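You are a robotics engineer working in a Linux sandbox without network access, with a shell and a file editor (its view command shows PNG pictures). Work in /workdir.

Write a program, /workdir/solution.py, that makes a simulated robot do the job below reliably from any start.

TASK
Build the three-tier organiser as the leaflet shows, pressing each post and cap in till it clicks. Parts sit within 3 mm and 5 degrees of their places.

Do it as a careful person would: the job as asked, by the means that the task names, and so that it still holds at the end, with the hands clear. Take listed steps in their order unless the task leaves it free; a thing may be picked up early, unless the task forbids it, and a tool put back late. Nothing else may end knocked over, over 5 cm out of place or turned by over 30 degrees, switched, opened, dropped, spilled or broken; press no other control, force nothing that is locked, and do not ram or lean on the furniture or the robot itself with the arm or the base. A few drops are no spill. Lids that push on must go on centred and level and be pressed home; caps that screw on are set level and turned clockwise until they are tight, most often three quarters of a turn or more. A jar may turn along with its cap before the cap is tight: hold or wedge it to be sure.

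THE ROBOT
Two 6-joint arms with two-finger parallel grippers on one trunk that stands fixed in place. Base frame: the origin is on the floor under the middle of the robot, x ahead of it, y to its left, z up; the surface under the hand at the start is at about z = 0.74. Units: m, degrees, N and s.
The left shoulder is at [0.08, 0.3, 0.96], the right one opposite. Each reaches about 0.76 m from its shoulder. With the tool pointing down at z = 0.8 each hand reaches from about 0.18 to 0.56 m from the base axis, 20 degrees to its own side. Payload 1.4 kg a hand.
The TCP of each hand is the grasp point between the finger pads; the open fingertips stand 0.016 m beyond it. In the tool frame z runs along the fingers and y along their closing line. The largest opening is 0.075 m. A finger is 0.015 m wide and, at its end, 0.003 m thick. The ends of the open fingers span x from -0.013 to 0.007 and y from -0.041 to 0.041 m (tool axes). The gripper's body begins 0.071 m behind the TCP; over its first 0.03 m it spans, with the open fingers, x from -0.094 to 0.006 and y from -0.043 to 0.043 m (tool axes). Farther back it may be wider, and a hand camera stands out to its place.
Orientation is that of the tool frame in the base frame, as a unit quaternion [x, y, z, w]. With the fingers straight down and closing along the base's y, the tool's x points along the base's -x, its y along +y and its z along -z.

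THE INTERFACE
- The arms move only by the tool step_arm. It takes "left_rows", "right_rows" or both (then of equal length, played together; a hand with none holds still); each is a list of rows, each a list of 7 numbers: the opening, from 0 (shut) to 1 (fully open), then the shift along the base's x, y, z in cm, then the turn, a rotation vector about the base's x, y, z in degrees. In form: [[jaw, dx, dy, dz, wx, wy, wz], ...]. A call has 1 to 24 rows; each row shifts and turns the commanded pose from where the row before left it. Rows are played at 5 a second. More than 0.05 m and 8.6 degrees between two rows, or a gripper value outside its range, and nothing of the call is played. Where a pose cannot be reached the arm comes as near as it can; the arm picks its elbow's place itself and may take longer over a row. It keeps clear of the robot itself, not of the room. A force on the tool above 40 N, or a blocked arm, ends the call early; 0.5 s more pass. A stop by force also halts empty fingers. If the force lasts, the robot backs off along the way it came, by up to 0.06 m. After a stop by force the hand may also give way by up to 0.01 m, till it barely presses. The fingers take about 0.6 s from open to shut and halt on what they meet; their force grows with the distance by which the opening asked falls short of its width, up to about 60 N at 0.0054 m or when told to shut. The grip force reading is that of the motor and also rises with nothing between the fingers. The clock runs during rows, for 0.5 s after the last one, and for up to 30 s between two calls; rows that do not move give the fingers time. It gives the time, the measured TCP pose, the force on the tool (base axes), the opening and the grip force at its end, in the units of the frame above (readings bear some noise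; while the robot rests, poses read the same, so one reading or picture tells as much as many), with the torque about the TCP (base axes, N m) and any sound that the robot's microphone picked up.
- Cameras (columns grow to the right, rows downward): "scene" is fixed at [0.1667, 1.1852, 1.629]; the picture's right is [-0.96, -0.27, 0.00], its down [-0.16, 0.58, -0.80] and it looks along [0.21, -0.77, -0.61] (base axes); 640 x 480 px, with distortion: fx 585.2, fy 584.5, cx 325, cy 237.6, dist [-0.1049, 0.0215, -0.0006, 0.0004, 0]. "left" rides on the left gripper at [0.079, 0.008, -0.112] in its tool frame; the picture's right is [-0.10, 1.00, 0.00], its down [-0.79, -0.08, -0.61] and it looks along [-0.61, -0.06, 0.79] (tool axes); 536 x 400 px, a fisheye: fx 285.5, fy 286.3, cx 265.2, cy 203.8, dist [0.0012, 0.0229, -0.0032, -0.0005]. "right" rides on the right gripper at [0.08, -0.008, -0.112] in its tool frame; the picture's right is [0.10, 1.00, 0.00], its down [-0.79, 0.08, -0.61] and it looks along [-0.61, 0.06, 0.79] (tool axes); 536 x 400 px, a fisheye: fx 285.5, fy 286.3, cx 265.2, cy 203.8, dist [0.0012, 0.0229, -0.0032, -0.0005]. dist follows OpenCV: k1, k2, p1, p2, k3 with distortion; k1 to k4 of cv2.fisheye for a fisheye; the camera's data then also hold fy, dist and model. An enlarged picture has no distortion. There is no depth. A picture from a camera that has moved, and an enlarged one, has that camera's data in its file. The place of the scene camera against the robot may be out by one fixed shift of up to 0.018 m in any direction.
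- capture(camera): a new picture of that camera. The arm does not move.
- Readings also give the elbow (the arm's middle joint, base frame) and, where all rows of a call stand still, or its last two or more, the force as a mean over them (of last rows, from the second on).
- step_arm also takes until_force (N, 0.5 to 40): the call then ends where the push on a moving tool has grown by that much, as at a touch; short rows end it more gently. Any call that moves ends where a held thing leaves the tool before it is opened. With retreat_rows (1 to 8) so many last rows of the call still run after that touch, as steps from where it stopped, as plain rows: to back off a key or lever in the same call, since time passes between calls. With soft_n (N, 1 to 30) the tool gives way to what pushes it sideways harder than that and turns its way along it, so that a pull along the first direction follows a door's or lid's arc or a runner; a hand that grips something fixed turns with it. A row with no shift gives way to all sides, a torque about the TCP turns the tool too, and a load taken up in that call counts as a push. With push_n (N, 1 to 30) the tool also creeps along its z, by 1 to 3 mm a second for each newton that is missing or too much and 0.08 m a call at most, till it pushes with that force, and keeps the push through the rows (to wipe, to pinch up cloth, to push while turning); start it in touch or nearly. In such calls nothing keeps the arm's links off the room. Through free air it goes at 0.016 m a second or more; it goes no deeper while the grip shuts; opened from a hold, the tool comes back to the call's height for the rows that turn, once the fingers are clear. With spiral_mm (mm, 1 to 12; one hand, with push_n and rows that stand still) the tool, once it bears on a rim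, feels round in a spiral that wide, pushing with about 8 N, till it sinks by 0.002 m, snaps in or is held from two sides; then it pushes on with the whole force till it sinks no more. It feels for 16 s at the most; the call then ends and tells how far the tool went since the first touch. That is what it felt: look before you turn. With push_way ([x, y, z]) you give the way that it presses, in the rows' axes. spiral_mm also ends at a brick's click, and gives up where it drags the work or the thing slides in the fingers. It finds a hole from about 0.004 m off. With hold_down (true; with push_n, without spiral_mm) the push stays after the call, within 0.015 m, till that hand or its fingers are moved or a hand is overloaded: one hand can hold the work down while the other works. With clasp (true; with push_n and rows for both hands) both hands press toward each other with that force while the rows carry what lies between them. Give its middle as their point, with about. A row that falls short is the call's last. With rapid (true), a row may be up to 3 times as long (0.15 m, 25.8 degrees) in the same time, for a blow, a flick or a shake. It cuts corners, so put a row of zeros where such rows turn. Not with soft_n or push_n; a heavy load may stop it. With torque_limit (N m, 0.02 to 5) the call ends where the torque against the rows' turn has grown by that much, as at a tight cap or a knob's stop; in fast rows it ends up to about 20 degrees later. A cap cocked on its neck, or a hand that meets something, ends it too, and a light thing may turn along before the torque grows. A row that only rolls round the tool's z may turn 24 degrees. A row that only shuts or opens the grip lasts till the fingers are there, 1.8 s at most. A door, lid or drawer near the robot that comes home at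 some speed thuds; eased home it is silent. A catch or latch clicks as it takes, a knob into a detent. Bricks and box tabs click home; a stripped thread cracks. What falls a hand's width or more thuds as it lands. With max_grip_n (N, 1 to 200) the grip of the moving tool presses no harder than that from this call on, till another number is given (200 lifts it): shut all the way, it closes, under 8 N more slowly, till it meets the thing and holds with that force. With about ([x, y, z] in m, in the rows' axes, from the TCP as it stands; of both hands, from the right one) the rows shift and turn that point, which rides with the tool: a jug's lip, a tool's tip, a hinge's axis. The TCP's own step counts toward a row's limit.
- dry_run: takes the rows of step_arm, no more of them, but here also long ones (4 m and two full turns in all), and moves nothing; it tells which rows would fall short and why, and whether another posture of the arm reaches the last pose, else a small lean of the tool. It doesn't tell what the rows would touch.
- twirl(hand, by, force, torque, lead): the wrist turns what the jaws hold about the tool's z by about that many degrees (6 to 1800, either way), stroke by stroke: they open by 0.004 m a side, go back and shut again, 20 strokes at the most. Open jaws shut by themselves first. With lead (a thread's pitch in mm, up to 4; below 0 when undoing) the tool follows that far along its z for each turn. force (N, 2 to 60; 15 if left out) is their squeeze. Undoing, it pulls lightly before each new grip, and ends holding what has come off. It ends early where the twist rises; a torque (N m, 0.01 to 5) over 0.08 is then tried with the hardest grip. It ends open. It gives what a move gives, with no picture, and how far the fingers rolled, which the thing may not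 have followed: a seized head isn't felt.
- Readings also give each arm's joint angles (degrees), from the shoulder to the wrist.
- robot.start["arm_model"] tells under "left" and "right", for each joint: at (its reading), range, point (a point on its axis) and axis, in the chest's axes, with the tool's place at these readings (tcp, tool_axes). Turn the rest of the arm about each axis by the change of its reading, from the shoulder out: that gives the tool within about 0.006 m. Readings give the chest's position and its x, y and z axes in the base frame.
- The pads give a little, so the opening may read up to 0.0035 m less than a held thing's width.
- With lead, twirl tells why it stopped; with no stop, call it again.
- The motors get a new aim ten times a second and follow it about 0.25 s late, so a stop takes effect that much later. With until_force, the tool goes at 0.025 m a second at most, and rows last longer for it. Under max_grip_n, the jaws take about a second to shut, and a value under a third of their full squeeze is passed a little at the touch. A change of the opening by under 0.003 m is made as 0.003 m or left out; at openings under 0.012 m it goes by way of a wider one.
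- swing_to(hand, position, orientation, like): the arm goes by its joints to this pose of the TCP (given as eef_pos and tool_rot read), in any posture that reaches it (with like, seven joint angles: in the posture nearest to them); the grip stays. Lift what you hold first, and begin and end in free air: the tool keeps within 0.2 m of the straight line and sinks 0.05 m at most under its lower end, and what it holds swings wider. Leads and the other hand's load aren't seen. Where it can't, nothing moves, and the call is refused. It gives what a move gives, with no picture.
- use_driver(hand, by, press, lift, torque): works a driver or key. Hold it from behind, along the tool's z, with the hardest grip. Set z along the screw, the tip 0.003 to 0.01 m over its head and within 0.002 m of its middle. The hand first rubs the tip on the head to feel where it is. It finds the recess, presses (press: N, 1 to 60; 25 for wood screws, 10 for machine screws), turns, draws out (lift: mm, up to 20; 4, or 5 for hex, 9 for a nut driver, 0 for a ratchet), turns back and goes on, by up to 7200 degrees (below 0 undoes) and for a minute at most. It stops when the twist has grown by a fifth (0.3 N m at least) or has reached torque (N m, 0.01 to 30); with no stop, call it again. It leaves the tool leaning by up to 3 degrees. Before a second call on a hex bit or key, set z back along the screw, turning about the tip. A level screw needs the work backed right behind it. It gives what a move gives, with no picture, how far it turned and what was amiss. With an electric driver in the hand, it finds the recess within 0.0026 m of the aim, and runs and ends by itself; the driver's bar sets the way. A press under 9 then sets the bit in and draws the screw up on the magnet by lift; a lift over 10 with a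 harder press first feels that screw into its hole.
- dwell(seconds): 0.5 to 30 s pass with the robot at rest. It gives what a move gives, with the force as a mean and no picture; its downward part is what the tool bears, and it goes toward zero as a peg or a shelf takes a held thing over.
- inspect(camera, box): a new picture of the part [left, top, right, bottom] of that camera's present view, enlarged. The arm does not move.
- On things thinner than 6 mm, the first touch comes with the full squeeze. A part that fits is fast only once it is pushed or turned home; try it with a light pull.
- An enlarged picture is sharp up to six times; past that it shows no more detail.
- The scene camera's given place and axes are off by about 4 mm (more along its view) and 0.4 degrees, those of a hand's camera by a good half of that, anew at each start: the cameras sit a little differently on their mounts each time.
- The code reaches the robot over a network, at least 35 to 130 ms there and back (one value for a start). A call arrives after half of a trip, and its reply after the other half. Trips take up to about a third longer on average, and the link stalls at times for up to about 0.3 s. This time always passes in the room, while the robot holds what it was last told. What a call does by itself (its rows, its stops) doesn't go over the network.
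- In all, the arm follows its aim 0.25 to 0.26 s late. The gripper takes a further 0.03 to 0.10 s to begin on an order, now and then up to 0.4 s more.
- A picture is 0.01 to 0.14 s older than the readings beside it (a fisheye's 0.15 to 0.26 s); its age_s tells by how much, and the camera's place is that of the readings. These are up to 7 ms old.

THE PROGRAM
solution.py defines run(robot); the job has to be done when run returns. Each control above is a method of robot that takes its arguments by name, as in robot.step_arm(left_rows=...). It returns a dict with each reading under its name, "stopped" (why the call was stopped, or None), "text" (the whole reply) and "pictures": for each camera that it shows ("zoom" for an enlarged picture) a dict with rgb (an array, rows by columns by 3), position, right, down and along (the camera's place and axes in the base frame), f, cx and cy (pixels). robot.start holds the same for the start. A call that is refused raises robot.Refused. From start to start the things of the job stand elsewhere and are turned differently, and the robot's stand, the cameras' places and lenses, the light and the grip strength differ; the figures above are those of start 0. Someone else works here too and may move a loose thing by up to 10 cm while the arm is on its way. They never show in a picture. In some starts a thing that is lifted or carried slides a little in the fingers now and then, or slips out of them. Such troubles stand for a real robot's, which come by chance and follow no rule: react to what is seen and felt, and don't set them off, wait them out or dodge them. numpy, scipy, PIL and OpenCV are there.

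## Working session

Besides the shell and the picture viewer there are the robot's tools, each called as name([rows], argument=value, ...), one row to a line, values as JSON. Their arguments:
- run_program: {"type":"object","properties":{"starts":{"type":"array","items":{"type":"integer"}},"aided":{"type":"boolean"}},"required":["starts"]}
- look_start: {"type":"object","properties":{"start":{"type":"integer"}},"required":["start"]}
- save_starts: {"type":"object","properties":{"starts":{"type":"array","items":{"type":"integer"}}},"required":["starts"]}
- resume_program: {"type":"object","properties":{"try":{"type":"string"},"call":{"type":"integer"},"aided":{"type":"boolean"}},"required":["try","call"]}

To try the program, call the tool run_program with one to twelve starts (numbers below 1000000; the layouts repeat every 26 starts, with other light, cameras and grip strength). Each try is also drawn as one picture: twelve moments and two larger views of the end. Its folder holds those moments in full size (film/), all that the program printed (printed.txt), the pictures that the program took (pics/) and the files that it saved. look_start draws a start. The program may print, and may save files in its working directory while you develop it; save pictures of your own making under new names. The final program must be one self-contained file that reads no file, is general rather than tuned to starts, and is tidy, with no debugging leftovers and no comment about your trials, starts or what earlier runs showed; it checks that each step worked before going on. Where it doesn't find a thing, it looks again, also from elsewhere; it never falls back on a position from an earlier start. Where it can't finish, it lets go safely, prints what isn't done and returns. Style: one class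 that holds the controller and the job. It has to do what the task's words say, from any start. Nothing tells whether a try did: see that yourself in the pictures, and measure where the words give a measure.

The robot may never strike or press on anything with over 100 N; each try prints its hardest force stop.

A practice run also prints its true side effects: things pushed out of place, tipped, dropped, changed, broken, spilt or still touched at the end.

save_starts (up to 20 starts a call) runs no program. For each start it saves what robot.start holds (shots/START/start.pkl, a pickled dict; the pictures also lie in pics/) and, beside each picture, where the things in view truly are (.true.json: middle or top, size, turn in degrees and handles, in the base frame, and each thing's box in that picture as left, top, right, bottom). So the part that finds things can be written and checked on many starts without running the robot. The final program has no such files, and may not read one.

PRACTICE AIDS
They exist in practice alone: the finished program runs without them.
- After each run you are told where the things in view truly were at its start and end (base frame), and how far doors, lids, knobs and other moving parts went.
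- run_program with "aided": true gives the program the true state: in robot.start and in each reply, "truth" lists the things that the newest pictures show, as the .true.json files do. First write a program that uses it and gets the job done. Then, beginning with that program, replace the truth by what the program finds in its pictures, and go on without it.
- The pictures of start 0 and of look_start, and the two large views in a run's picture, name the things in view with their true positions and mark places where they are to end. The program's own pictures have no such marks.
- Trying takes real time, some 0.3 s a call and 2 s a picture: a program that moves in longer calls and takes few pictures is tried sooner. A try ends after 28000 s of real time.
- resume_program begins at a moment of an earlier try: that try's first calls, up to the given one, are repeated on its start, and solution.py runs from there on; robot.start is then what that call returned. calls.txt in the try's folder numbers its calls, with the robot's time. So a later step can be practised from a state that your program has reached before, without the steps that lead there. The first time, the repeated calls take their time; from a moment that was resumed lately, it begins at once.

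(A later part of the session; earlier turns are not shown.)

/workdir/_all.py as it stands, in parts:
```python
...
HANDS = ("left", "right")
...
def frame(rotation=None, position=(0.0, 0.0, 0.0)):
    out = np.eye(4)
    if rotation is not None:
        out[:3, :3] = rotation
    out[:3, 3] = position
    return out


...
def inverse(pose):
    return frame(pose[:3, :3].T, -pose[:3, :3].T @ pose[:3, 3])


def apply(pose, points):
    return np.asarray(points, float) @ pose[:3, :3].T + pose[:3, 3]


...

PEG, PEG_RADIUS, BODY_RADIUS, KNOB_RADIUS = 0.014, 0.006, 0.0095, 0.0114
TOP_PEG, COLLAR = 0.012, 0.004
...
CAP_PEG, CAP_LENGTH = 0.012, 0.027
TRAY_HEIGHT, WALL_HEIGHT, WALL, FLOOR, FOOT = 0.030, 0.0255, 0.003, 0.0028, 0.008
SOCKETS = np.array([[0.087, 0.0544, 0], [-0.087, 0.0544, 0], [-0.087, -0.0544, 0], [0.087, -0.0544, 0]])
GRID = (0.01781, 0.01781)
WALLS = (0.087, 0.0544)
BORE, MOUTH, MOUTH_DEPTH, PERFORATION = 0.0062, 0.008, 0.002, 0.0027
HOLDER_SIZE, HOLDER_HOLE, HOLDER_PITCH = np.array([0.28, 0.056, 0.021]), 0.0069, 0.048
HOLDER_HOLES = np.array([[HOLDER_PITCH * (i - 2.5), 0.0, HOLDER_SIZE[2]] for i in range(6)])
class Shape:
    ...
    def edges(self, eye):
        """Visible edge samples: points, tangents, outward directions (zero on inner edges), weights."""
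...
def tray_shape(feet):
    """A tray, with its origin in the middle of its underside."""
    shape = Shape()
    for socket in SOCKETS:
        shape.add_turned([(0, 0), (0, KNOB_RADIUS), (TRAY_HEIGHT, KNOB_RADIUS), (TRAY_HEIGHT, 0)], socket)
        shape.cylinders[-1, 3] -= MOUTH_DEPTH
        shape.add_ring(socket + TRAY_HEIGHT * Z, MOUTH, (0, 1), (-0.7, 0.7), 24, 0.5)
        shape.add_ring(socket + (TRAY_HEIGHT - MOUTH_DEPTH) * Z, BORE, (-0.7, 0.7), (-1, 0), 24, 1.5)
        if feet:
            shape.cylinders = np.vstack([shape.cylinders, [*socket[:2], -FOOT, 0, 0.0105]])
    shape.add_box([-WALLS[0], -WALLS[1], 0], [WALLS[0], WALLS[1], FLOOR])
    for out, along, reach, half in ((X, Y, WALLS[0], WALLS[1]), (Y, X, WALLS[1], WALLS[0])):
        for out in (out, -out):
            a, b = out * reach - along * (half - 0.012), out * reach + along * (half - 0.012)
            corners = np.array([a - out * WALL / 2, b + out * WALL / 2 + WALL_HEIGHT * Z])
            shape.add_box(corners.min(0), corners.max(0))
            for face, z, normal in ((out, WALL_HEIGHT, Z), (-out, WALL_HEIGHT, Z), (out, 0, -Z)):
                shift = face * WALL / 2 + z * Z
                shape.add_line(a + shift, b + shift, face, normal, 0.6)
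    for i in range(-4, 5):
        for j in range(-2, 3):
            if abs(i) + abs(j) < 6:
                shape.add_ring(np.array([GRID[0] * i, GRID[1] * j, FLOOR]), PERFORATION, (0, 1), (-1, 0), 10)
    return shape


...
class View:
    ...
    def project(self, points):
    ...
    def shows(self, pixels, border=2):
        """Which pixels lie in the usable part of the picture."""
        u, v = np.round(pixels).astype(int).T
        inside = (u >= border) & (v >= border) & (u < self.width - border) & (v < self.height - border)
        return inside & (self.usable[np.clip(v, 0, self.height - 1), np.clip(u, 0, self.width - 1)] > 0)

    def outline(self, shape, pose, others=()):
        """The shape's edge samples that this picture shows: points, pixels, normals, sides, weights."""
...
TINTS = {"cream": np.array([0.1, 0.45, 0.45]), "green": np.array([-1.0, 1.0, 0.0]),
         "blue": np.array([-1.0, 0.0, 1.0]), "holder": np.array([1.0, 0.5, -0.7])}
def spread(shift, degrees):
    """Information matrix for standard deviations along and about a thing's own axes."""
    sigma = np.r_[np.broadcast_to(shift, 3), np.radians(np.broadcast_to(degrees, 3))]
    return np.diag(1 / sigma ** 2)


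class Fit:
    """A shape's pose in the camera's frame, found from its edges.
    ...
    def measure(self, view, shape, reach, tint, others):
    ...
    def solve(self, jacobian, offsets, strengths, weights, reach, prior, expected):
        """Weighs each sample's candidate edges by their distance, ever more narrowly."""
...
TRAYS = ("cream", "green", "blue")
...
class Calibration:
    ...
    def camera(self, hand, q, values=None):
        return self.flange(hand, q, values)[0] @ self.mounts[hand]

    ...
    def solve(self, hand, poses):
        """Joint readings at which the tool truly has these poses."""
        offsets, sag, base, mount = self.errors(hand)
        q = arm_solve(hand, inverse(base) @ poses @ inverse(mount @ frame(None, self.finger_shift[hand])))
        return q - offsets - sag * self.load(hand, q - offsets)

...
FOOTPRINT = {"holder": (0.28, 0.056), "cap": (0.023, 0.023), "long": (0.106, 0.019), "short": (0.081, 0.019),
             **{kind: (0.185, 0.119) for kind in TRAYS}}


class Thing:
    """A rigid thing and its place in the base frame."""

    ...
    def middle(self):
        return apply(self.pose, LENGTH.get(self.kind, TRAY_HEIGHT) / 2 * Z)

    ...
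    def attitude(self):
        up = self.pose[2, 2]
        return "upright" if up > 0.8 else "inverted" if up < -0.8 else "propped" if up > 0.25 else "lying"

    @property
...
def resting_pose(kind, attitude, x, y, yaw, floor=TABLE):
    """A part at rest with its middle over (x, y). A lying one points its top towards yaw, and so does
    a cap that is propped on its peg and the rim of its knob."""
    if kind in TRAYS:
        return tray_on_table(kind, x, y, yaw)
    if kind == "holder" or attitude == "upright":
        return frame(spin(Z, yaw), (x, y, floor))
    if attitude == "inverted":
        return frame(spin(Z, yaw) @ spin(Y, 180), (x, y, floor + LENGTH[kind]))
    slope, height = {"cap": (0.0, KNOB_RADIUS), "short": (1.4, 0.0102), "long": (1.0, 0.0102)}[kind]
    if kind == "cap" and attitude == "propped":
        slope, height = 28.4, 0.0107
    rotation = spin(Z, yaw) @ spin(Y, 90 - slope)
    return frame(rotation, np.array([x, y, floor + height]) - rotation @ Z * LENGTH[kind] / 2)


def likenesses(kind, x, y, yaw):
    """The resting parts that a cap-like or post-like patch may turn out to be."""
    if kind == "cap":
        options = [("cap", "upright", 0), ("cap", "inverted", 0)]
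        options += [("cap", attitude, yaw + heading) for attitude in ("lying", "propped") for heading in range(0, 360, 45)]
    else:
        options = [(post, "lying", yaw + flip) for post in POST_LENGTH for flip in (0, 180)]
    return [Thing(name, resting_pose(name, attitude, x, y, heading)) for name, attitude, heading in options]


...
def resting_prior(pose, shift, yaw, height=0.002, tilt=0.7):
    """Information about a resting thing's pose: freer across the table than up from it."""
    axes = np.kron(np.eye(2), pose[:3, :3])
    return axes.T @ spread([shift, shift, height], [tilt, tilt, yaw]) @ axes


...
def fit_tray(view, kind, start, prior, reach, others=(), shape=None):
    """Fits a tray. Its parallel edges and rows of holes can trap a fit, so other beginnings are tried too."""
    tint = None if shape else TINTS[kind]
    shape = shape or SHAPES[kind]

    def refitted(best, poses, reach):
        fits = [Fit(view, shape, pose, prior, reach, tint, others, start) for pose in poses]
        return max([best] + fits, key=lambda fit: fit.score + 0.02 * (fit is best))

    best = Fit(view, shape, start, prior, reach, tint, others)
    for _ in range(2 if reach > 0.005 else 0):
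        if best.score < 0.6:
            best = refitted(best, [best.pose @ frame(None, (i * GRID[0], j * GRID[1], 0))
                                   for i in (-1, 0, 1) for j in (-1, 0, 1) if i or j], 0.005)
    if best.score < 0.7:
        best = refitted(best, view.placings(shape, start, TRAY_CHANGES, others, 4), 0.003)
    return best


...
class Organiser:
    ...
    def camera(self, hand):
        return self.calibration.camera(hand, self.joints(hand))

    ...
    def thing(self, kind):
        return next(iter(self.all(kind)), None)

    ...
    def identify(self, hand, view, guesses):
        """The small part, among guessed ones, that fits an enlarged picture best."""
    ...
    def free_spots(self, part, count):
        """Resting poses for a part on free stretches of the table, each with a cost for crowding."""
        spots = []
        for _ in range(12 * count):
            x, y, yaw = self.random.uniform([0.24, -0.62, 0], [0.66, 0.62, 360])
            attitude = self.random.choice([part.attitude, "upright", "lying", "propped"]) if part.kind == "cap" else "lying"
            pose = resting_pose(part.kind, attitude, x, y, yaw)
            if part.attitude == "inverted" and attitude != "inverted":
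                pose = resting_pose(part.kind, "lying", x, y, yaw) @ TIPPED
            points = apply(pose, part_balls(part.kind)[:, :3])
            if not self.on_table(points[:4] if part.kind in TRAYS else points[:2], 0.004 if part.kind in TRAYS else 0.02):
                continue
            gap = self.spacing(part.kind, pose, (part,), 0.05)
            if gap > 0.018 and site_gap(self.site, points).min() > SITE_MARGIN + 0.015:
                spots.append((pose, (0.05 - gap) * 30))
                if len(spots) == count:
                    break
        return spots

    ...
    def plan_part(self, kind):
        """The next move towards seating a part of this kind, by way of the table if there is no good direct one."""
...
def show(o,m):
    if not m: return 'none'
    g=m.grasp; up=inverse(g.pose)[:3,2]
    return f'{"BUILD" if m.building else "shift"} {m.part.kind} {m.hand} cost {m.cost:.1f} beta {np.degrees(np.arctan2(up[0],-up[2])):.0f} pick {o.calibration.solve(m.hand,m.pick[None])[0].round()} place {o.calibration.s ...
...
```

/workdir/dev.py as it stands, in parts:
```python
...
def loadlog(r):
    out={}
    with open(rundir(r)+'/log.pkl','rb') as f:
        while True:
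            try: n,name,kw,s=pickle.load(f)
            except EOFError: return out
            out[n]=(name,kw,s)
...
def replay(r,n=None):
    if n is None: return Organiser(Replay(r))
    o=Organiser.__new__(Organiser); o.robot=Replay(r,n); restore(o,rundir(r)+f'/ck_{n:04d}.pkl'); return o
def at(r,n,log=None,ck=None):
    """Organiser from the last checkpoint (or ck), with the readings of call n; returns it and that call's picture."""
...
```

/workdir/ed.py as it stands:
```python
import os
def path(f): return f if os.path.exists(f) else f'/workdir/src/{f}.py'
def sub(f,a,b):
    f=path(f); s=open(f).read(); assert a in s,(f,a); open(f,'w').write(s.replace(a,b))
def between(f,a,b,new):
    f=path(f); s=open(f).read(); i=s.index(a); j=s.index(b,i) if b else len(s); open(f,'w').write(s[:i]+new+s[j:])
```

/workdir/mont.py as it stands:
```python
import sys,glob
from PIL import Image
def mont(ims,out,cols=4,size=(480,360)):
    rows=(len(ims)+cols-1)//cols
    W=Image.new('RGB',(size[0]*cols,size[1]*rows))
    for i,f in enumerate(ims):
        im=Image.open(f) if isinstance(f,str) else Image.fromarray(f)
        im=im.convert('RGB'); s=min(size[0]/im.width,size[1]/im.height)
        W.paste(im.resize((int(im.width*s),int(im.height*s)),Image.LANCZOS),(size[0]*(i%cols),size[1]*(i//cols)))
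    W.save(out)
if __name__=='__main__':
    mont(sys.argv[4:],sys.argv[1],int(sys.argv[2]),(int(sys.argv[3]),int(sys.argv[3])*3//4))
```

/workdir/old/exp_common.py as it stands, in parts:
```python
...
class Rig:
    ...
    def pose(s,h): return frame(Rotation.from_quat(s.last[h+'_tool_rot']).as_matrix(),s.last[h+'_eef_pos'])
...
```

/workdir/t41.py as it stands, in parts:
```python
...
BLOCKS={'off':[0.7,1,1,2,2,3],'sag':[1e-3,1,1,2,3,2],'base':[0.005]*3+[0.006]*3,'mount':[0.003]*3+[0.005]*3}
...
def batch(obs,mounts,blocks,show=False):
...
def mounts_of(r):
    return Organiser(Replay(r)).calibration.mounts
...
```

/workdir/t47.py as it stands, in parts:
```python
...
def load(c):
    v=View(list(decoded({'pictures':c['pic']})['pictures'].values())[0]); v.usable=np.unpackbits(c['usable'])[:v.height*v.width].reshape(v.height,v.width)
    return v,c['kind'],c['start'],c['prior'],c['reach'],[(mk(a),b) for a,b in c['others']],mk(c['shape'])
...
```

View /workdir/pics/b.png

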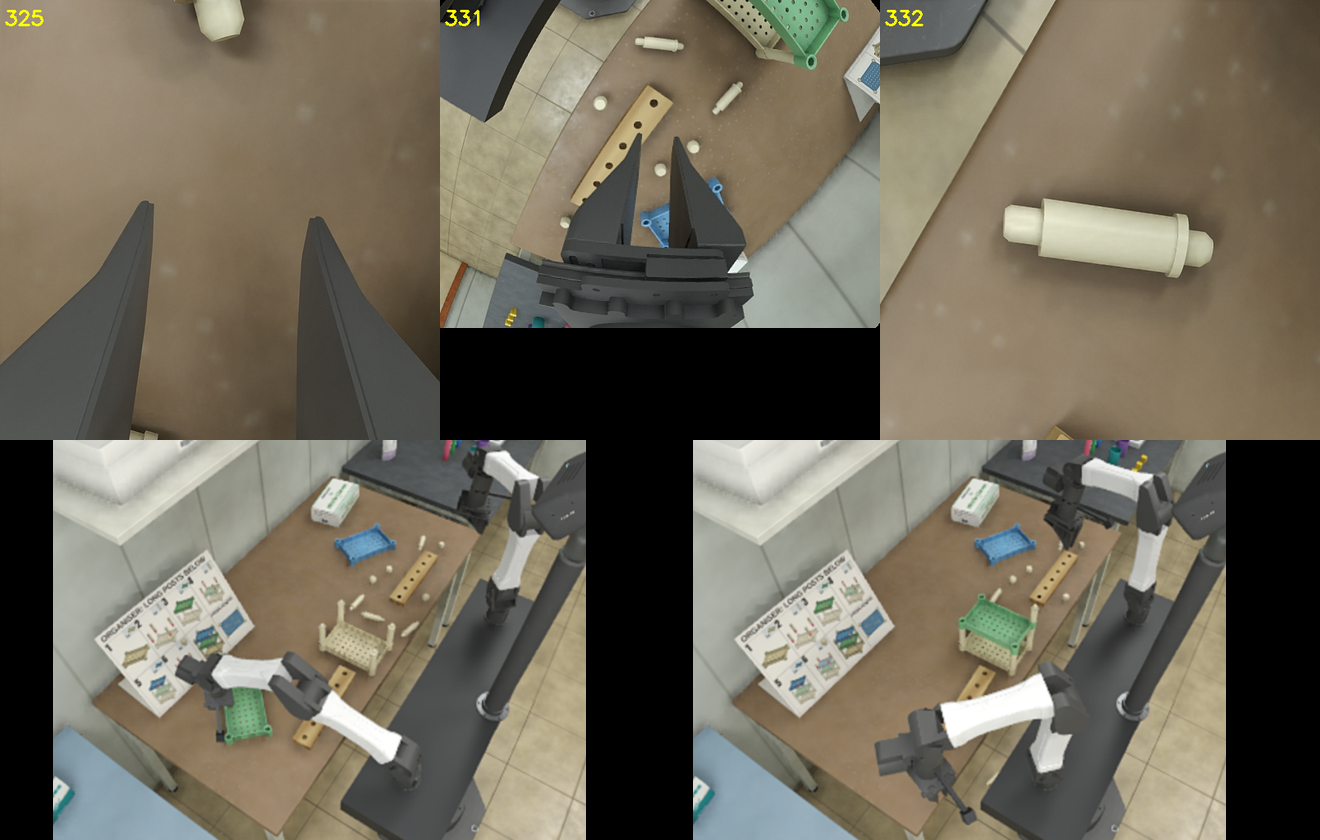

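```bash
cd /workdir
python3 - <<'E'
from ed import *
sub('e_world','''        return "upright" if up > 0.8 else "inverted" if up < -0.8 else "propped" if up > 0.25 else "lying"
''','''        return ATTITUDES[np.searchsorted([-0.8, -0.25, 0.25, 0.8], up)]
''')
sub('e_world','''             **{kind: (0.185, 0.119) for kind in TRAYS}}
''','''             **{kind: (0.185, 0.119) for kind in TRAYS}}
ATTITUDES = ("inverted", "nosed", "lying", "propped", "upright")
CAP_RESTS = {"nosed": (-30.0, 0.0141), "lying": (0.0, KNOB_RADIUS), "propped": (28.4, 0.0107)}
POST_RESTS = {"short": (1.4, 0.0102), "long": (1.0, 0.0102)}
''')
sub('e_world','''    """A part at rest with its middle over (x, y). A lying one points its top towards yaw, and so does
    a cap that is propped on its peg and the rim of its knob."""''','''    """A part at rest with its middle over (x, y). A lying one points its top towards yaw, and so does
    a cap that is propped on its peg or nosed over onto the chamfer of its knob."""''')
sub('e_world','''    slope, height = {"cap": (0.0, KNOB_RADIUS), "short": (1.4, 0.0102), "long": (1.0, 0.0102)}[kind]
    if kind == "cap" and attitude == "propped":
        slope, height = 28.4, 0.0107
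''','''    slope, height = CAP_RESTS[attitude] if kind == "cap" else POST_RESTS[kind]
''')
sub('e_world','''for attitude in ("lying", "propped") for heading in range(0, 360, 45)]''','''for attitude in CAP_RESTS for heading in range(0, 360, 45)]''')
sub('i_plan','''            attitude = self.random.choice([part.attitude, "upright", "lying", "propped"]) if part.kind == "cap" else "lying"
''','''            attitude = "lying"
            if part.kind == "cap":
                attitude = self.random.choice([part.attitude.replace("nosed", "lying"), "upright", "lying", "propped"])
''')
E
cat dev.py | head -80
```

```text
import glob,pickle,json,time,sys,os
_src=''.join(open(_f).read() for _f in sorted(glob.glob('/workdir/'+os.environ.get('SRC','src')+'/*.py')))+open('/workdir/devtail.py').read()
_name='/workdir/_all'+os.path.basename(os.environ.get('SRC',''))+'.py';open(_name,'w').write(_src);exec(compile(_src,_name,'exec'))
from mont import mont
def draw(v,items,scale=1,img=None):
    im=cv2.resize(v.rgb.astype(np.uint8),None,fx=scale,fy=scale,interpolation=cv2.INTER_CUBIC) if img is None else img
    for it in items:
        _,px,n,s,w=v.outline(it[0],it[1],it[3] if len(it)>3 else ())
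        for p in px: cv2.circle(im,tuple(np.round(((p+0.5)*scale-0.5)*16).astype(int)),10,it[2] if len(it)>2 else (255,0,0),-1,cv2.LINE_AA,4)
    return im
def true_pose(t):
    k=KIND[t['name']]
    R=spin(Z,t['yaw'])@spin(Y,t['tilt'])
    off={'cream':0.011,'green':0.015,'blue':0.015,'long':0.053,'short':0.0405,'cap':0.0135,'holder':0.0105}[k]
    return k,frame(R,np.array(t['centre'])-R@Z*off)
def loadpic(f):
    j=json.load(open(f[:-4]+'.json')); j['rgb']=cv2.imread(f)[:,:,::-1]; return View(j)
def rundir(r):
    a,_,b=str(r).partition(':'); return glob.glob(f'/workdir/runs/{int(a):03d}_start{b or "*"}')[0]
def loadlog(r):
    out={}
    with open(rundir(r)+'/log.pkl','rb') as f:
        while True:
            try: n,name,kw,s=pickle.load(f)
            except EOFError: return out
            out[n]=(name,kw,s)
def decoded(s):
    s=dict(s); s['pictures']={k:{**p,'rgb':cv2.imdecode(p['png'],1)} for k,p in s['pictures'].items()}; return s
class Ended(BaseException): pass
class Replay:
    """Gives back the logged replies, as long as the same calls are made."""
    class Refused(Exception): pass
    def __init__(self,r,n=None):
        self.log=loadlog(r); self.n=min(self.log) if n is None else n; self.start=decoded(self.log[self.n][2])
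    def __getattr__(self,name):
        def call(**kw):
            self.n+=1
            if self.n not in self.log or self.log[self.n][0]!=name: raise Ended(self.n,name)
            return decoded(self.log[self.n][2])
        return call
def note(*a): pass
def replay(r,n=None):
    if n is None: return Organiser(Replay(r))
    o=Organiser.__new__(Organiser); o.robot=Replay(r,n); restore(o,rundir(r)+f'/ck_{n:04d}.pkl'); return o
def at(r,n,log=None,ck=None):
    """Organiser from the last checkpoint (or ck), with the readings of call n; returns it and that call's picture."""
    log=log or loadlog(r)
    cks=sorted(glob.glob(rundir(r)+'/ck_*.pkl')); early=[c for c in cks if int(c[-8:-4])<n]
    o=Organiser.__new__(Organiser); restore(o,ck or (early[-1] if early else cks[0])); o.robot=None
    for i in sorted(log):
        if i<=n: o.reading.update({k:v for k,v in log[i][2].items() if k!='pictures'})
    p=decoded(log[n][2])['pictures']
    return o,(View(list(p.values())[0]) if p else None)
class Pictures:
    """Serves the logged pictures of one posture; zooms that were not taken are made from the wide picture."""
    class Refused(Exception): pass
    def __init__(self,log): self.log=log; self.start=decoded(log[min(log)][2]); self.n=0; self.zooms=0; self.made=0
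    def capture(self,camera): return decoded(self.log[self.n][2])
    def inspect(self,camera,box):
        self.zooms+=1; n=self.n+1; best=(1e9,None); box=np.array(box)
        while n in self.log and self.log[n][0]=='inspect':
            b=np.array(self.log[n][1]['box']); d=np.abs((b[:2]+b[2:]-box[:2]-box[2:])/2).max()
            if d<best[0]: best=(d,n)
            n+=1
        if best[0]<14: return decoded(self.log[best[1]][2])
        self.made+=1
        p=decoded(self.log[self.n][2])['pictures'][camera]; v=View(p)
        r=v.rays([box[[0,1]],box[[2,1]],box[[2,3]],box[[0,3]]]); xy=r[:,:2]/np.maximum(r[:,2:],0.2); lo,hi=xy.min(0),xy.max(0); f=536/(hi-lo).max(); c=268-f*(lo+hi)/2
        yy,xx=np.mgrid[:536,:536]; px=v.project(np.column_stack([(xx.ravel()-c[0])/f,(yy.ravel()-c[1])/f,np.ones(536*536)])).reshape(536,536,2)
        q={k:p[k] for k in('position','right','down','along')}; q.update(f=f,cx=c[0],cy=c[1],rgb=cv2.remap(p['rgb'],np.float32(px),None,cv2.INTER_CUBIC))
        return {'pictures':{'zoom':q}}
def resurvey(r,most=18,each=None):
    log=loadlog(r); o=Organiser(Pictures(log)); k=0; done=set()
    for n,(name,kw,s) in log.items():
        if name=='step_arm':
            hand='left' if 'left_rows' in kw else 'right'; before=o.read_joints(hand)
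            o.reading.update({a:b for a,b in s.items() if a!='pictures'}); o.play[hand]=np.clip(o.play[hand]+o.read_joints(hand)-before,-PLAY,PLAY)
            if hand not in done: done.add(hand); o.robot.n=n; o.find_fingers(hand)
        if name=='capture':
            o.robot.n=n; o.look(kw['camera']); k+=1
```

```bash
cd /workdir && cat > t50.py <<'E'
from dev import *
import dev
dev.note=lambda *a: print('  ',*a)
log=loadlog('29:53')
ims=[]
for n in [n for n in log if n>576 and log[n][0]=='inspect'][:40]:
    o,v=at('29:53',n,log); hand=log[n][1]['camera']
    if o.held[hand]: continue
    o.things=[t for t in o.things if t.kind!='cap']
    cam=o.camera(hand); px=v.project(apply(inverse(cam),[[0.384,0.246,0.755]]))
    if not v.shows(px,20)[0] or log[n-1][0]=='step_arm' and log[n-1][1].get(hand+'_rows',[[1]])[0][0]==0: continue
    t=time.time(); p=o.identify(hand,v,likenesses('cap',0.384,0.246,0))
    if p: 
        f=Fit(v,p.shape,inverse(cam)@p.pose,resting_prior(p.pose,.01,12,.001),0.002,TINTS['cream'])
        print(n,p.attitude,p.middle.round(4),round(p.heading),round(f.score,2),round(np.degrees(np.arcsin(p.pose[2,2]))),round(time.time()-t,1)); last=p
    else: print(n,None)
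o=replay('29:53',637); cap=o.thing('cap'); cap.pose=last.pose
t=time.time(); m=o.plan_part('cap'); print(show(o,m),time.time()-t, Thing('cap',m.place@inverse(m.grasp.pose)).attitude)
E
python3 t50.py
```

```text
588 nosed [0.38 0.25 0.75] 117 0.68 -31 1.4
594 nosed [0.38 0.25 0.75] 119 0.67 -31 1.5
604 nosed [0.38 0.25 0.75] 118 0.7 -31 1.5
642 nosed [0.38 0.25 0.75] 118 0.75 -32 1.5
647 nosed [0.38 0.25 0.75] 119 0.7 -31 1.6
650 nosed [0.38 0.25 0.75] 118 0.75 -32 1.6
655 nosed [0.38 0.25 0.75] 117 0.7 -31 1.5
660 nosed [0.38 0.25 0.75] 118 0.65 -31 1.5
664 nosed [0.38 0.25 0.75] 118 0.7 -32 1.5
668 nosed [0.38 0.25 0.75] 117 0.65 -31 1.6
701 nosed [0.38 0.25 0.75] 117 0.68 -31 1.7
shift cap left cost 5.4 beta 90 pick [  0.  25. 133.   7.  63. -58.] place [-24.  50.  96.  39.  62.  82.] 3.112792730331421 propped
```

```bash
cd /workdir && for f in t38 t46 t47 t41 t49; do echo "== $f"; cat $f.py; done; ls -la x | head -60; df -h . | tail -1; nproc
```

```text
== t38
# collect calibration observations by replay: t38.py RUN:START [until call]
from dev import *
import dev
r=sys.argv[1]; until=int(sys.argv[2])
o=replay(r); obs=[]
ob=Calibration.observe
def observe(self,hand,q,kind,fit,gate=30.0):
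    ok=ob(self,hand,q,kind,fit,gate)
    obs.append(dict(n=o.robot.n,hand=hand,q=q.copy(),kind=kind,pose=fit.pose,info=fit.information,score=fit.score,count=fit.count,ok=ok,built=len(o.built),state=self.state.copy()))
    print(o.robot.n,hand,kind,q.round(0),round(fit.score,2),round(fit.count),ok,self.state[self.slots[hand]][:12].round(1),flush=True)
    return ok
Calibration.observe=observe
cap=Organiser.capture
def capture(self,hand):
    if self.robot.n>=until: raise Ended()
    return cap(self,hand)
Organiser.capture=capture
try: o.build()
except Ended as e: print('ended',e.args)
pickle.dump(obs,open(f'x/obs_{r.replace(":","_")}.pkl','wb'))
== t46
# collect tray-fit cases by replay (SRC=old/src_028): t46.py START
from dev import *
import dev,inspect
s=sys.argv[1]; o=replay('28:'+s); cases=[]; ft=dev.fit_tray
def flat(sh): return None if sh is None else dict(sh.__dict__)
def fit_tray(view,kind,start,prior,reach,others=(),shape=None):
    f=ft(view,kind,start,prior,reach,others,shape); callers=[x.function for x in inspect.stack()[1:4]]
    if callers[0]=='sight_tray':
        cases.append(dict(n=o.robot.n,by=callers[1],kind=kind,start=start,prior=prior,reach=reach,others=[(a.__dict__,b) for a,b in others],shape=shape and shape.__dict__,usable=np.packbits(view.usable),
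            pic={k:v for k,v in o.robot.log[max(n for n in o.robot.log if n<=o.robot.n and o.robot.log[n][0]=='capture')][2]['pictures'].items()},score=f.score,count=f.count,pose=f.pose))
    return f
dev.fit_tray=fit_tray
try: o.build()
except Ended as e: print('ended',e.args)
pickle.dump(cases,open(f'x/cases_{s}.pkl','wb'))
== t47
from dev import *
def mk(d):
    if d is None: return None
    s=Shape(); s.__dict__.update(d); return s
def load(c):
    v=View(list(decoded({'pictures':c['pic']})['pictures'].values())[0]); v.usable=np.unpackbits(c['usable'])[:v.height*v.width].reshape(v.height,v.width)
    return v,c['kind'],c['start'],c['prior'],c['reach'],[(mk(a),b) for a,b in c['others']],mk(c['shape'])
def grid(reach,pitch,heights,yaws):
    across=np.arange(-reach,reach+1e-6,pitch)
    g=np.stack(np.meshgrid(across,across,heights,0,0,np.radians(yaws)),-1).reshape(-1,6)
    return g
if __name__=='__main__':
  for f in glob.glob('x/case_28*.pkl'):
    import __main__
    view,kind,start,prior,reach,others,shape=pickle.load(open(f,'rb'))
    for name,g in (('a',grid(0.016,0.0016,[-0.004,-0.002,0,0.002,0.004],np.arange(-3,3.1,0.75))),('b',grid(0.016,0.002,[-0.003,0,0.003],np.arange(-3,3.1,1))),):
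        t=time.time(); P=view.placings(shape,start,g,others,4); t1=time.time()
        fs=[Fit(view,shape,p,prior,0.003,None,others,start) for p in P]
        print(f,name,len(g),round(t1-t,2),round(time.time()-t1,2))
        for p,x in zip(P,fs): print('   ',change_between(start,p)*[1e3,1e3,1e3,57.3,57.3,57.3],round(x.score,2),change_between(start,x.pose)*[1e3,1e3,1e3,57.3,57.3,57.3])
== t41
# batch calibration with model variants
from dev import *
from scipy.optimize import least_squares
def chain(hand,q,tw):
    """flange pose with small six-vector errors before each joint (tw: 6x6)"""
    q=np.radians(q); s=SIDE[hand]; T=frame(None,arm_base(hand))
    for i,(axis,angle,link) in enumerate(((-s*Z,q[0],(0.02,0,0)),(Y,q[1],(0,0,UPPER_ARM)),(Y,q[2]-math.pi/2,(0.245,0,0.06)),(Y,q[3]-math.pi/2,(0,0,-WRIST_LINK)),(s*X,q[4]-math.pi/2,(0,0,0)),(s*Z,q[5],WRIST_IN_TOOL*[1,-1,1]))):
        if tw is not None: T=nudged(T,tw[i])
        T=T@frame(turn(axis*angle))@frame(None,link)
    return T@np.diag([-1,1,-1,1.0])
BLOCKS={'off':[0.7,1,1,2,2,3],'sag':[1e-3,1,1,2,3,2],'base':[0.005]*3+[0.006]*3,'mount':[0.003]*3+[0.005]*3}
def model(hand,o,p,mount):
    q=o['q']; d=p['off']+p['sag']*o['load']
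    if 'back' in p: d=d+p['back']*np.tanh(o['load']/0.005)
    if 'sin1' in p: d=d+p['sin1']*np.sin(np.radians(q))+p['cos1']*np.cos(np.radians(q))
    if 'sin2' in p: d=d+p['sin2']*np.sin(np.radians(2*q))+p['cos2']*np.cos(np.radians(2*q))
    if 'gain' in p: d=d+p['gain']*np.radians(q-[0,30,80,40,90,0])
    base=frame(None,arm_base(hand))
    return nudged(base,p['base'])@inverse(base)@chain(hand,q+d,p['tw'].reshape(6,6) if 'tw' in p else None)@nudged(np.eye(4),p['mount'])@mount
def batch(obs,mounts,blocks,show=False):
    blocks={k:np.array(v,float) for k,v in blocks.items()}
    sig=np.concatenate(list(blocks.values())); n=len(sig)
    def split(x):
        out={};i=0
        for k,v in blocks.items(): out[k]=x[i:i+len(v)]*v; i+=len(v)
        return out
    # tray states: new one whenever the filter's state jumped
    trays=[];last={}
    for o in obs:
        o['load']=Calibration.load(o['hand'],o['q'])[0]
        if 'state' in o: s=o['state'][48+3*TRAYS.index(o['kind']):][:3]
        else: s=trays[last[o['kind']][0]][1]
        k=last.get(o['kind'])
        if k is None or np.linalg.norm(s[:2]-k[1][:2])>0.02 or abs(s[2]-k[1][2])>4 or (o['built']!=k[2] and o['kind']=='cream'):
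            link=k[0] if k is not None and np.linalg.norm(s[:2]-k[1][:2])<0.02 and abs(s[2]-k[1][2])<4 else None
            trays.append((o['kind'],s.copy(),link)); idx=len(trays)-1
        else: idx=k[0]
        last[o['kind']]=(idx,s.copy(),o['built']); o['t']=idx
        noise=np.linalg.inv(o['info']+spread(0.02,10))+np.linalg.inv(spread(0.0007,0.2)); o['W']=np.linalg.cholesky(np.linalg.inv(noise)).T; o['ld']=np.linalg.slogdet(noise)[1]
    ts=np.array([0.01,0.01,3.0])
    def each(x,only=None):
        p={'left':split(x[:n]),'right':split(x[n:2*n])}; t=x[2*n:].reshape(-1,3)*ts+[a[1] for a in trays]
        return [change_between(o['pose'],inverse(model(o['hand'],o,p[o['hand']],mounts[o['hand']]))@tray_on_table(o['kind'],*t[o['t']])) for o in obs],t
    def res(x):
        m,t=each(x)
        r=[o['W']@e for o,e in zip(obs,m)]
        r+=[(t[i]-t[a[2]])/[0.001,0.001,0.4] for i,a in enumerate(trays) if a[2] is not None]
        return np.concatenate(r+[x[:2*n],x[2*n:]*0.2])
    x=np.zeros(2*n+3*len(trays))
    for it in range(3):
        r=res(x); J=np.column_stack([(res(x+1e-4*e)-r)*1e4 for e in np.eye(len(x))]) if it<2 else J
        x=x-np.linalg.solve(J.T@J,J.T@r)
    r=res(x); ev=r@r+np.linalg.slogdet(J.T@J)[1]
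    if show:
        for o,e in zip(obs,each(x)[0]): print(o['n'],o['hand'][0],o['kind'][0],o['q'].round(0),(e*[1e3,1e3,1e3,57.3,57.3,57.3]).round(1),round(float(((o['W']@e)**2).sum()),1))
        for h,xx in (('left',x[:n]),('right',x[n:2*n])):
            for k,v in split(xx).items(): print(h,k,(v*(1000 if k in('base','mount','tw') else 1)).round(2))
    return r@r,ev,{h:split(xx) for h,xx in (('left',x[:n]),('right',x[n:2*n]))}
VARIANTS={'now':{},'bigsag':{'sag':[1e-3,3,3,10,15,15]},'back':{'back':[1e-3,.3,.3,1,1,1]},'sin1':{'sin1':[1]*6,'cos1':[1]*6},'sin2':{'sin2':[.5]*6,'cos2':[.5]*6},'gain':{'gain':[1]*6},
 'tw':{'tw':([0.002]*3+[0.008]*3)*6},'bigoff':{'off':[1.5,2,2,4,4,4]},'bigmount':{'mount':[0.005]*3+[0.02]*3}}
def mounts_of(r):
    return Organiser(Replay(r)).calibration.mounts
if __name__=='__main__':
    obs=[o for o in pickle.load(open(sys.argv[2],'rb')) if o['ok']]; m=mounts_of(sys.argv[1])
    for k in sys.argv[3:] or VARIANTS:
        b=dict(BLOCKS); [b.update(VARIANTS[x]) for x in k.split('+')]
        print(k,np.round(batch(obs,m,b,len(sys.argv)>3)[:2],1),flush=True)
== t49
# EM for the calibration's prior mean
from t41 import *
import t41
from multiprocessing import Pool
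MEAN={'off':np.array([0,-0.25,0.65,0,0,0]),'sag':np.array([0,1.5,0.85,4,5,0]),'base':np.array([0,0,-0.003,0,-0.015,0]),'mount':np.array([-0.0015,0,0,0,-0.003,0])}
m0=t41.model
def one(a):
    s,mean=a
    t41.model=lambda hand,o,p,mount: m0(hand,o,{k:p[k]+mean[k] for k in p},mount)
    obs=[o for o in pickle.load(open(f'x/obs_28_{s}.pkl','rb')) if o['ok'] and not (s==34 and 266<o['n']<486)]
    return batch(obs,mounts_of(f'28:{s}'),BLOCKS)
np.set_printoptions(precision=2,suppress=True,linewidth=200)
for it in range(2):
    with Pool(2) as p: R=p.map(one,[(s,MEAN) for s in (34,35,31,43,47,51,29,30,33,37,32)])
    print('chi',[round(r[0]) for r in R],'ev',sum(r[1] for r in R))
    for k in MEAN:
        a=np.array([r[2][h][k] for r in R for h in HANDS]); f=1000 if k in('base','mount') else 1
        MEAN[k]=MEAN[k]+1.3*a.mean(0); print(k,MEAN[k]*f,'sd',a.std(0)*f,'left-right',(a[0::2].mean(0)-a[1::2].mean(0))*f)
total 110432
drwxr-xr-x 3 agent agent     4096 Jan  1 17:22 .
drwxr-xr-x 9 agent agent     4096 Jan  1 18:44 ..
-rw-r--r-- 1 agent agent     8132 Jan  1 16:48 batch_29.pkl
-rw-r--r-- 1 agent agent     8132 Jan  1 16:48 batch_30.pkl
-rw-r--r-- 1 agent agent     8132 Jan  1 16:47 batch_31.pkl
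-rw-r--r-- 1 agent agent     8132 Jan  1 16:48 batch_33.pkl
-rw-r--r-- 1 agent agent     8132 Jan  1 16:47 batch_34.pkl
-rw-r--r-- 1 agent agent     8132 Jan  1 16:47 batch_35.pkl
-rw-r--r-- 1 agent agent     8132 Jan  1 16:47 batch_36.pkl
-rw-r--r-- 1 agent agent     8132 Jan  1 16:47 batch_43.pkl
-rw-r--r-- 1 agent agent     8132 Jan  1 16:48 batch_47.pkl
-rw-r--r-- 1 agent agent     8132 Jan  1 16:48 batch_51.pkl
-rw-r--r-- 1 agent agent  5800012 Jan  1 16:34 case_28_32_536.pkl
-rw-r--r-- 1 agent agent  5954267 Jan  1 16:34 case_28_34_266.pkl
-rw-r--r-- 1 agent agent 22477484 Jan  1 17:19 cases_31.pkl
-rw-r--r-- 1 agent agent        0 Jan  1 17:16 cases_31.txt
-rw-r--r-- 1 agent agent      685 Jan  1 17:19 cases_32.txt
-rw-r--r-- 1 agent agent 30035209 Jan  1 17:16 cases_34.pkl
-rw-r--r-- 1 agent agent        0 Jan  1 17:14 cases_34.txt
-rw-r--r-- 1 agent agent 24635328 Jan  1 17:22 cases_35.pkl
-rw-r--r-- 1 agent agent        0 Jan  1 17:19 cases_35.txt
-rw-r--r-- 1 agent agent        0 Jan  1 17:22 cases_36.txt
-rw-r--r-- 1 agent agent 23033214 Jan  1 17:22 cases_43.pkl
-rw-r--r-- 1 agent agent        0 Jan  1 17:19 cases_43.txt
-rw-r--r-- 1 agent agent      964 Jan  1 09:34 e.py
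-rw-r--r-- 1 agent agent   111843 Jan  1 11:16 first_complete.py
-rw-r--r-- 1 agent agent      302 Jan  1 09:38 full.py
-rw-r--r-- 1 agent agent    53185 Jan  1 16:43 obs_28_29.pkl
-rw-r--r-- 1 agent agent    53218 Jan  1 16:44 obs_28_30.pkl
-rw-r--r-- 1 agent agent    61998 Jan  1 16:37 obs_28_31.pkl
-rw-r--r-- 1 agent agent    38822 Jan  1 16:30 obs_28_32.pkl
-rw-r--r-- 1 agent agent    39528 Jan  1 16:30 obs_28_32b.pkl
-rw-r--r-- 1 agent agent    56524 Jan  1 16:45 obs_28_33.pkl
-rw-r--r-- 1 agent agent    87858 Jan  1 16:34 obs_28_34.pkl
-rw-r--r-- 1 agent agent    67252 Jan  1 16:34 obs_28_35.pkl
-rw-r--r-- 1 agent agent    66171 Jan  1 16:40 obs_28_36.pkl
-rw-r--r-- 1 agent agent    65374 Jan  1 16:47 obs_28_37.pkl
-rw-r--r-- 1 agent agent    62083 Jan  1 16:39 obs_28_43.pkl
-rw-r--r-- 1 agent agent    54911 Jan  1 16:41 obs_28_47.pkl
-rw-r--r-- 1 agent agent    53796 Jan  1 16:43 obs_28_51.pkl
-rw-r--r-- 1 agent agent     5778 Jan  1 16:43 obs_29.txt
-rw-r--r-- 1 agent agent     5756 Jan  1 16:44 obs_30.txt
-rw-r--r-- 1 agent agent     6748 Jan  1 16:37 obs_31.txt
-rw-r--r-- 1 agent agent     6084 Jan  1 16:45 obs_33.txt
-rw-r--r-- 1 agent agent     9741 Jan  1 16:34 obs_34.txt
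-rw-r--r-- 1 agent agent     7464 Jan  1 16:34 obs_35.txt
-rw-r--r-- 1 agent agent     7391 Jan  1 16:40 obs_36.txt
-rw-r--r-- 1 agent agent     7051 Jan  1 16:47 obs_37.txt
-rw-r--r-- 1 agent agent     6704 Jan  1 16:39 obs_43.txt
-rw-r--r-- 1 agent agent     6002 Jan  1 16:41 obs_47.txt
-rw-r--r-- 1 agent agent     5886 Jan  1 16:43 obs_51.txt
-rw-r--r-- 1 agent agent     9712 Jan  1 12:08 pool.pkl
-rw-r--r-- 1 agent agent    11808 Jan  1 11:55 sights.npy
-rw-r--r-- 1 agent agent      348 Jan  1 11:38 survey.py
-rw-r--r-- 1 agent agent     2387 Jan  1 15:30 swing.py
drwxr-xr-x 2 agent agent     4096 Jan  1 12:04 worlds
/dev/vda        252G   14G   68G  17% /
2
```

```bash
cd /workdir && cat > t51.py <<'E'
# refit the tray model's measures with the socket spacing fixed at 176 x 110
from t47 import *
import dev
P0=dict(R=0.0115,H=0.030,WH=0.0255,WALL=0.003,FLOOR=0.0028,WX=0.088,WY=0.055,GX=0.018,GY=0.018,PERF=0.0027,MOUTH=0.008,BORE=0.0062,MD=0.002,SY=0.055)
def make(p,feet):
    g=dev.__dict__
    g.update(KNOB_RADIUS=p['R'],TRAY_HEIGHT=p['H'],WALL_HEIGHT=p['WH'],WALL=p['WALL'],FLOOR=p['FLOOR'],WALLS=(p['WX'],p['WY']),GRID=(p['GX'],p['GY']),PERFORATION=p['PERF'],MOUTH=p['MOUTH'],BORE=p['BORE'],MOUTH_DEPTH=p['MD'],
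      SOCKETS=np.array([[0.088,p['SY'],0],[-0.088,p['SY'],0],[-0.088,-p['SY'],0],[0.088,-p['SY'],0]]))
    return dev.tray_shape(feet)
cases=[]
for s in (31,34,35,43):
    cs=[c for c in pickle.load(open(f'x/cases_{s}.pkl','rb')) if c['shape'] is None and c['score']>0.66 and c['count']>380 and np.linalg.norm(c['pose'][:3,3])<0.33]
    cases+=[(load(c),c['pose']@np.eye(4)) for c in cs[:14]]
print(len(cases))
poses=[frame(p[:3,:3],p[:3,3]*1.011) for _,p in cases]
P=dict(P0); names=list(P)
for it in range(4):
    shapes={f:make(P,f) for f in (0,1)}
    pert={f:[make({**P,k:P[k]+1e-6},f) for k in names] for f in (0,1)}
    A=np.zeros((len(names),)*2); b=np.zeros(len(names)); sc=[]
    for i,((view,kind,start,prior,reach,others,_),_) in enumerate(cases):
        f=int(kind=='cream'); sh=shapes[f]
        fit=Fit(view,sh,poses[i],spread(0.01,3),0.003,TINTS[kind],others); poses[i]=fit.pose; sc.append(fit.score)
        pts,px,nrm,sides,w=view.outline(sh,fit.pose,others)
        J,off,st,w=fit.measure(view,sh,2.5,TINTS[kind],others)
        lk=st*np.exp(-0.5*(off/0.9)**2); tot=lk.sum(1); trust=w*tot/(tot+0.15); pull=(lk*off).sum(1)/(tot+1e-9)
        eye=inverse(fit.pose)[:3,3]; loc=apply(inverse(fit.pose),pts); S=[]
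        for q in pert[f]:
            e=q.edges(eye)[0]; d,j=cKDTree(e).query(loc); e=np.where((d<2e-5)[:,None],e[j],loc)
            S.append(((view.project(apply(fit.pose,e))-px)*nrm).sum(1)*1e6)
        S=np.array(S).T; W=trust[:,None]
        Hpp=(J*W).T@J; Hps=(J*W).T@S; K=np.linalg.solve(Hpp,Hps)
        A+=(S*W).T@S-Hps.T@K; b+=(S*W).T@pull-K.T@((J*W).T@pull)
    d=np.linalg.solve(A+np.eye(len(names))/0.001**2*10,b)
    for k,x in zip(names,d): P[k]+=x*1.3
    print(round(np.mean(sc),4),{k:round(v*1000,2) for k,v in P.items()})
print('sd',np.sqrt(np.diag(np.linalg.inv(A)))*1000)
E
python3 t51.py
```

```text
30
0.7761 {'R': np.float64(11.53), 'H': np.float64(29.27), 'WH': np.float64(24.9), 'WALL': np.float64(3.15), 'FLOOR': np.float64(1.85), 'WX': np.float64(88.06), 'WY': np.float64(55.06), 'GX': np.float64(18.02), 'GY': np.float64(18.01), 'PERF': np.float64(2.83), 'MOUTH': np.float64(7.98), 'BORE': np.float64(6.21), 'MD': np.float64(1.82), 'SY': np.float64(54.94)}
0.7831 {'R': np.float64(11.53), 'H': np.float64(29.25), 'WH': np.float64(24.87), 'WALL': np.float64(3.15), 'FLOOR': np.float64(1.88), 'WX': np.float64(88.06), 'WY': np.float64(55.06), 'GX': np.float64(18.01), 'GY': np.float64(18.0), 'PERF': np.float64(2.8), 'MOUTH': np.float64(8.0), 'BORE': np.float64(6.21), 'MD': np.float64(1.88), 'SY': np.float64(54.94)}
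0.783 {'R': np.float64(11.53), 'H': np.float64(29.25), 'WH': np.float64(24.87), 'WALL': np.float64(3.15), 'FLOOR': np.float64(1.87), 'WX': np.float64(88.06), 'WY': np.float64(55.07), 'GX': np.float64(18.02), 'GY': np.float64(18.0), 'PERF': np.float64(2.81), 'MOUTH': np.float64(8.0), 'BORE': np.float64(6.21), 'MD': np.float64(1.86), 'SY': np.float64(54.94)}
0.7829 {'R': np.float64(11.53), 'H': np.float64(29.25), 'WH': np.float64(24.86), 'WALL': np.float64(3.15), 'FLOOR': np.float64(1.87), 'WX': np.float64(88.06), 'WY': np.float64(55.07), 'GX': np.float64(18.02), 'GY': np.float64(18.0), 'PERF': np.float64(2.81), 'MOUTH': np.float64(8.01), 'BORE': np.float64(6.21), 'MD': np.float64(1.86), 'SY': np.float64(54.94)}
sd [0.01 0.08 0.09 0.03 0.08 0.04 0.03 0.01 0.01 0.01 0.05 0.02 0.05 0.02]
```

```bash
cd /workdir && python3 - <<'E'
from ed import *
sub('b_shapes','0.014, 0.006, 0.0095, 0.0114','0.014, 0.006, 0.0095, 0.0115')
sub('b_shapes','0.030, 0.0255, 0.003, 0.0028, 0.008','0.030, 0.0256, 0.003, 0.0026, 0.008')
sub('b_shapes','''SOCKETS = np.array([[0.087, 0.0544, 0], [-0.087, 0.0544, 0], [-0.087, -0.0544, 0], [0.087, -0.0544, 0]])
GRID = (0.01781, 0.01781)
WALLS = (0.087, 0.0544)
BORE, MOUTH, MOUTH_DEPTH, PERFORATION = 0.0062, 0.008, 0.002, 0.0027
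''','''WALLS = (0.088, 0.055)
SOCKETS = np.array([[1, 1, 0], [-1, 1, 0], [-1, -1, 0], [1, -1, 0]]) * [*WALLS, 0]
BORE, MOUTH, MOUTH_DEPTH, PERFORATION, GRID = 0.0062, 0.008, 0.002, 0.0028, 0.018
''')
sub('b_shapes','np.array([GRID[0] * i, GRID[1] * j, FLOOR])','np.array([GRID * i, GRID * j, FLOOR])')
sub('e_world','(i * GRID[0], j * GRID[1], 0)','(i * GRID, j * GRID, 0)')
sub('e_world','(0.185, 0.119)','(0.187, 0.12)')
E
grep -n "GRID\|0.087\|0.0544" src/*.py
cat > t52.py <<'E'
# EM for the calibration's prior mean, observations rescaled to the true tray size
from t41 import *
import t41
from multiprocessing import Pool
MEAN={'off':np.array([0,-0.45,0.8,0,0,0]),'sag':np.array([0,1.9,0.8,3.8,5.6,0]),'base':np.array([0,0,-0.002,0,-0.017,0]),'mount':np.array([-0.001,0,0,0,0,0])}
BLOCKS['off']=[0.7,1,1,2.5,2,3]
m0=t41.model
def one(a):
    s,mean=a
    t41.model=lambda hand,o,p,mount: m0(hand,o,{k:p[k]+mean[k] for k in p},mount)
    obs=[o for o in pickle.load(open(f'x/obs_28_{s}.pkl','rb')) if o['ok'] and not (s==34 and 266<o['n']<486)]
    for o in obs: o['pose']=frame(o['pose'][:3,:3],o['pose'][:3,3]*SC+0.00025*o['pose'][:3,2]*(SC>1))
    return batch(obs,mounts_of(f'28:{s}'),BLOCKS)
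SC=float(sys.argv[1])
np.set_printoptions(precision=2,suppress=True,linewidth=200)
for it in range(4):
    with Pool(2) as p: R=p.map(one,[(s,MEAN) for s in (34,35,31,43,47,51,29,30,33,37,32)])
    print('chi',[round(r[0]) for r in R],'ev',sum(r[1] for r in R))
    for k in MEAN:
        a=np.array([r[2][h][k] for r in R for h in HANDS]); f=1000 if k in('base','mount') else 1
        MEAN[k]=MEAN[k]+1.5*a.mean(0); print(k,MEAN[k]*f,'sd',a.std(0)*f,'left-right',(a[0::2].mean(0)-a[1::2].mean(0))*f,flush=True)
E
time python3 t52.py 1.0113
```

```text
src/b_shapes.py:12:BORE, MOUTH, MOUTH_DEPTH, PERFORATION, GRID = 0.0062, 0.008, 0.002, 0.0028, 0.018
src/b_shapes.py:177:                shape.add_ring(np.array([GRID * i, GRID * j, FLOOR]), PERFORATION, (0, 1), (-1, 0), 10)
src/b_shapes.py:214:BULGES = np.array([[0.087, 0, -0.12, 0.024], [-0.044, 0, -0.168, 0.045], [-0.06, 0, -0.08, 0.045], [0, 0, 0, 0.02]])
src/b_shapes.py:255:              (-0.044, 0, -0.168, 0.038), (0.087, 0.008 * SIDE[hand], -0.12, 0.018)]
src/e_world.py:195:            best = refitted(best, [best.pose @ frame(None, (i * GRID, j * GRID, 0))
chi [207, 336, 139, 141, 461, 134, 130, 145, 192, 189, 182] ev 7575.564664884969
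off [-0.03  0.6  -0.36  0.48 -0.09 -0.28] sd [0.52 0.44 0.45 2.43 1.28 2.34] left-right [-0.06  0.02 -0.01  0.11 -0.67  0.42]
sag [ 0.    0.9  -0.14  3.58  6.08  0.05] sd [0.   0.44 0.59 1.14 1.38 0.06] left-right [ 0.   -0.11 -0.19  0.44 -0.38 -0.04]
base [ -0.22  -0.     0.64   2.37 -13.59   0.22] sd [4.87 1.71 1.81 2.43 5.8  2.22] left-right [ 0.75  0.76 -1.43  1.17 -0.72  0.15]
mount [-0.64  0.9   0.67 -2.08 -2.04 -0.16] sd [2.36 1.52 2.75 2.08 3.31 0.41] left-right [-1.24  0.66  0.5   1.62  0.82 -0.02]
chi [199, 332, 133, 129, 445, 131, 124, 137, 190, 187, 185] ev 7510.375914002711
off [-0.02  0.52  0.05  0.31 -0.04 -0.15] sd [0.53 0.41 0.45 2.43 1.29 2.34] left-right [-0.07  0.11 -0.05  0.14 -0.67  0.42]
sag [ 0.    0.9  -0.04  4.14  5.85  0.11] sd [0.   0.42 0.57 1.16 1.38 0.06] left-right [ 0.   -0.23 -0.24  0.47 -0.42 -0.04]
base [ -0.44  -0.01  -0.25   1.28 -15.52   0.43] sd [4.88 1.68 1.8  2.43 5.81 2.23] left-right [ 0.64  1.15 -1.41  0.86 -0.61 -0.03]
mount [-0.57  0.45  0.42 -1.15 -1.65 -0.15] sd [2.35 1.53 2.75 2.08 3.29 0.42] left-right [-1.13  0.65  0.41  1.61  0.56 -0.11]
chi [200, 330, 132, 131, 447, 130, 122, 136, 188, 186, 185] ev 7505.357545380643
off [-0.02  0.54 -0.08  0.35 -0.06 -0.21] sd [0.53 0.41 0.45 2.43 1.28 2.34] left-right [-0.05  0.11 -0.04  0.13 -0.67  0.41]
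sag [ 0.    0.92 -0.17  4.12  5.87  0.16] sd [0.   0.43 0.58 1.14 1.37 0.06] left-right [ 0.   -0.23 -0.25  0.53 -0.46 -0.04]
base [ -0.64  -0.02   0.24   1.74 -14.76   0.61] sd [4.88 1.69 1.8  2.41 5.82 2.23] left-right [ 0.58  1.12 -1.41  0.76 -0.69  0.01]
mount [-0.62  0.67  0.54 -1.55 -1.81 -0.23] sd [2.35 1.52 2.74 2.08 3.29 0.42] left-right [-1.15  0.65  0.42  1.62  0.59 -0.07]
chi [199, 330, 132, 130, 446, 130, 123, 136, 189, 186, 185] ev 7504.487772342457
off [-0.02  0.53 -0.01  0.34 -0.05 -0.18] sd [0.53 0.41 0.45 2.43 1.28 2.34] left-right [-0.05  0.11 -0.04  0.13 -0.67  0.41]
sag [ 0.    0.91 -0.18  4.17  5.86  0.21] sd [0.   0.43 0.58 1.14 1.37 0.06] left-right [ 0.   -0.23 -0.25  0.53 -0.46 -0.04]
base [ -0.81  -0.04   0.01   1.54 -15.03   0.76] sd [4.88 1.69 1.81 2.42 5.82 2.23] left-right [ 0.52  1.13 -1.41  0.81 -0.65  0.01]
mount [-0.58  0.56  0.5  -1.37 -1.76 -0.27] sd [2.35 1.53 2.74 2.08 3.29 0.42] left-right [-1.14  0.65  0.41  1.62  0.58 -0.09]
real	1m8.503s
user	1m59.435s
sys	0m1.554s
```

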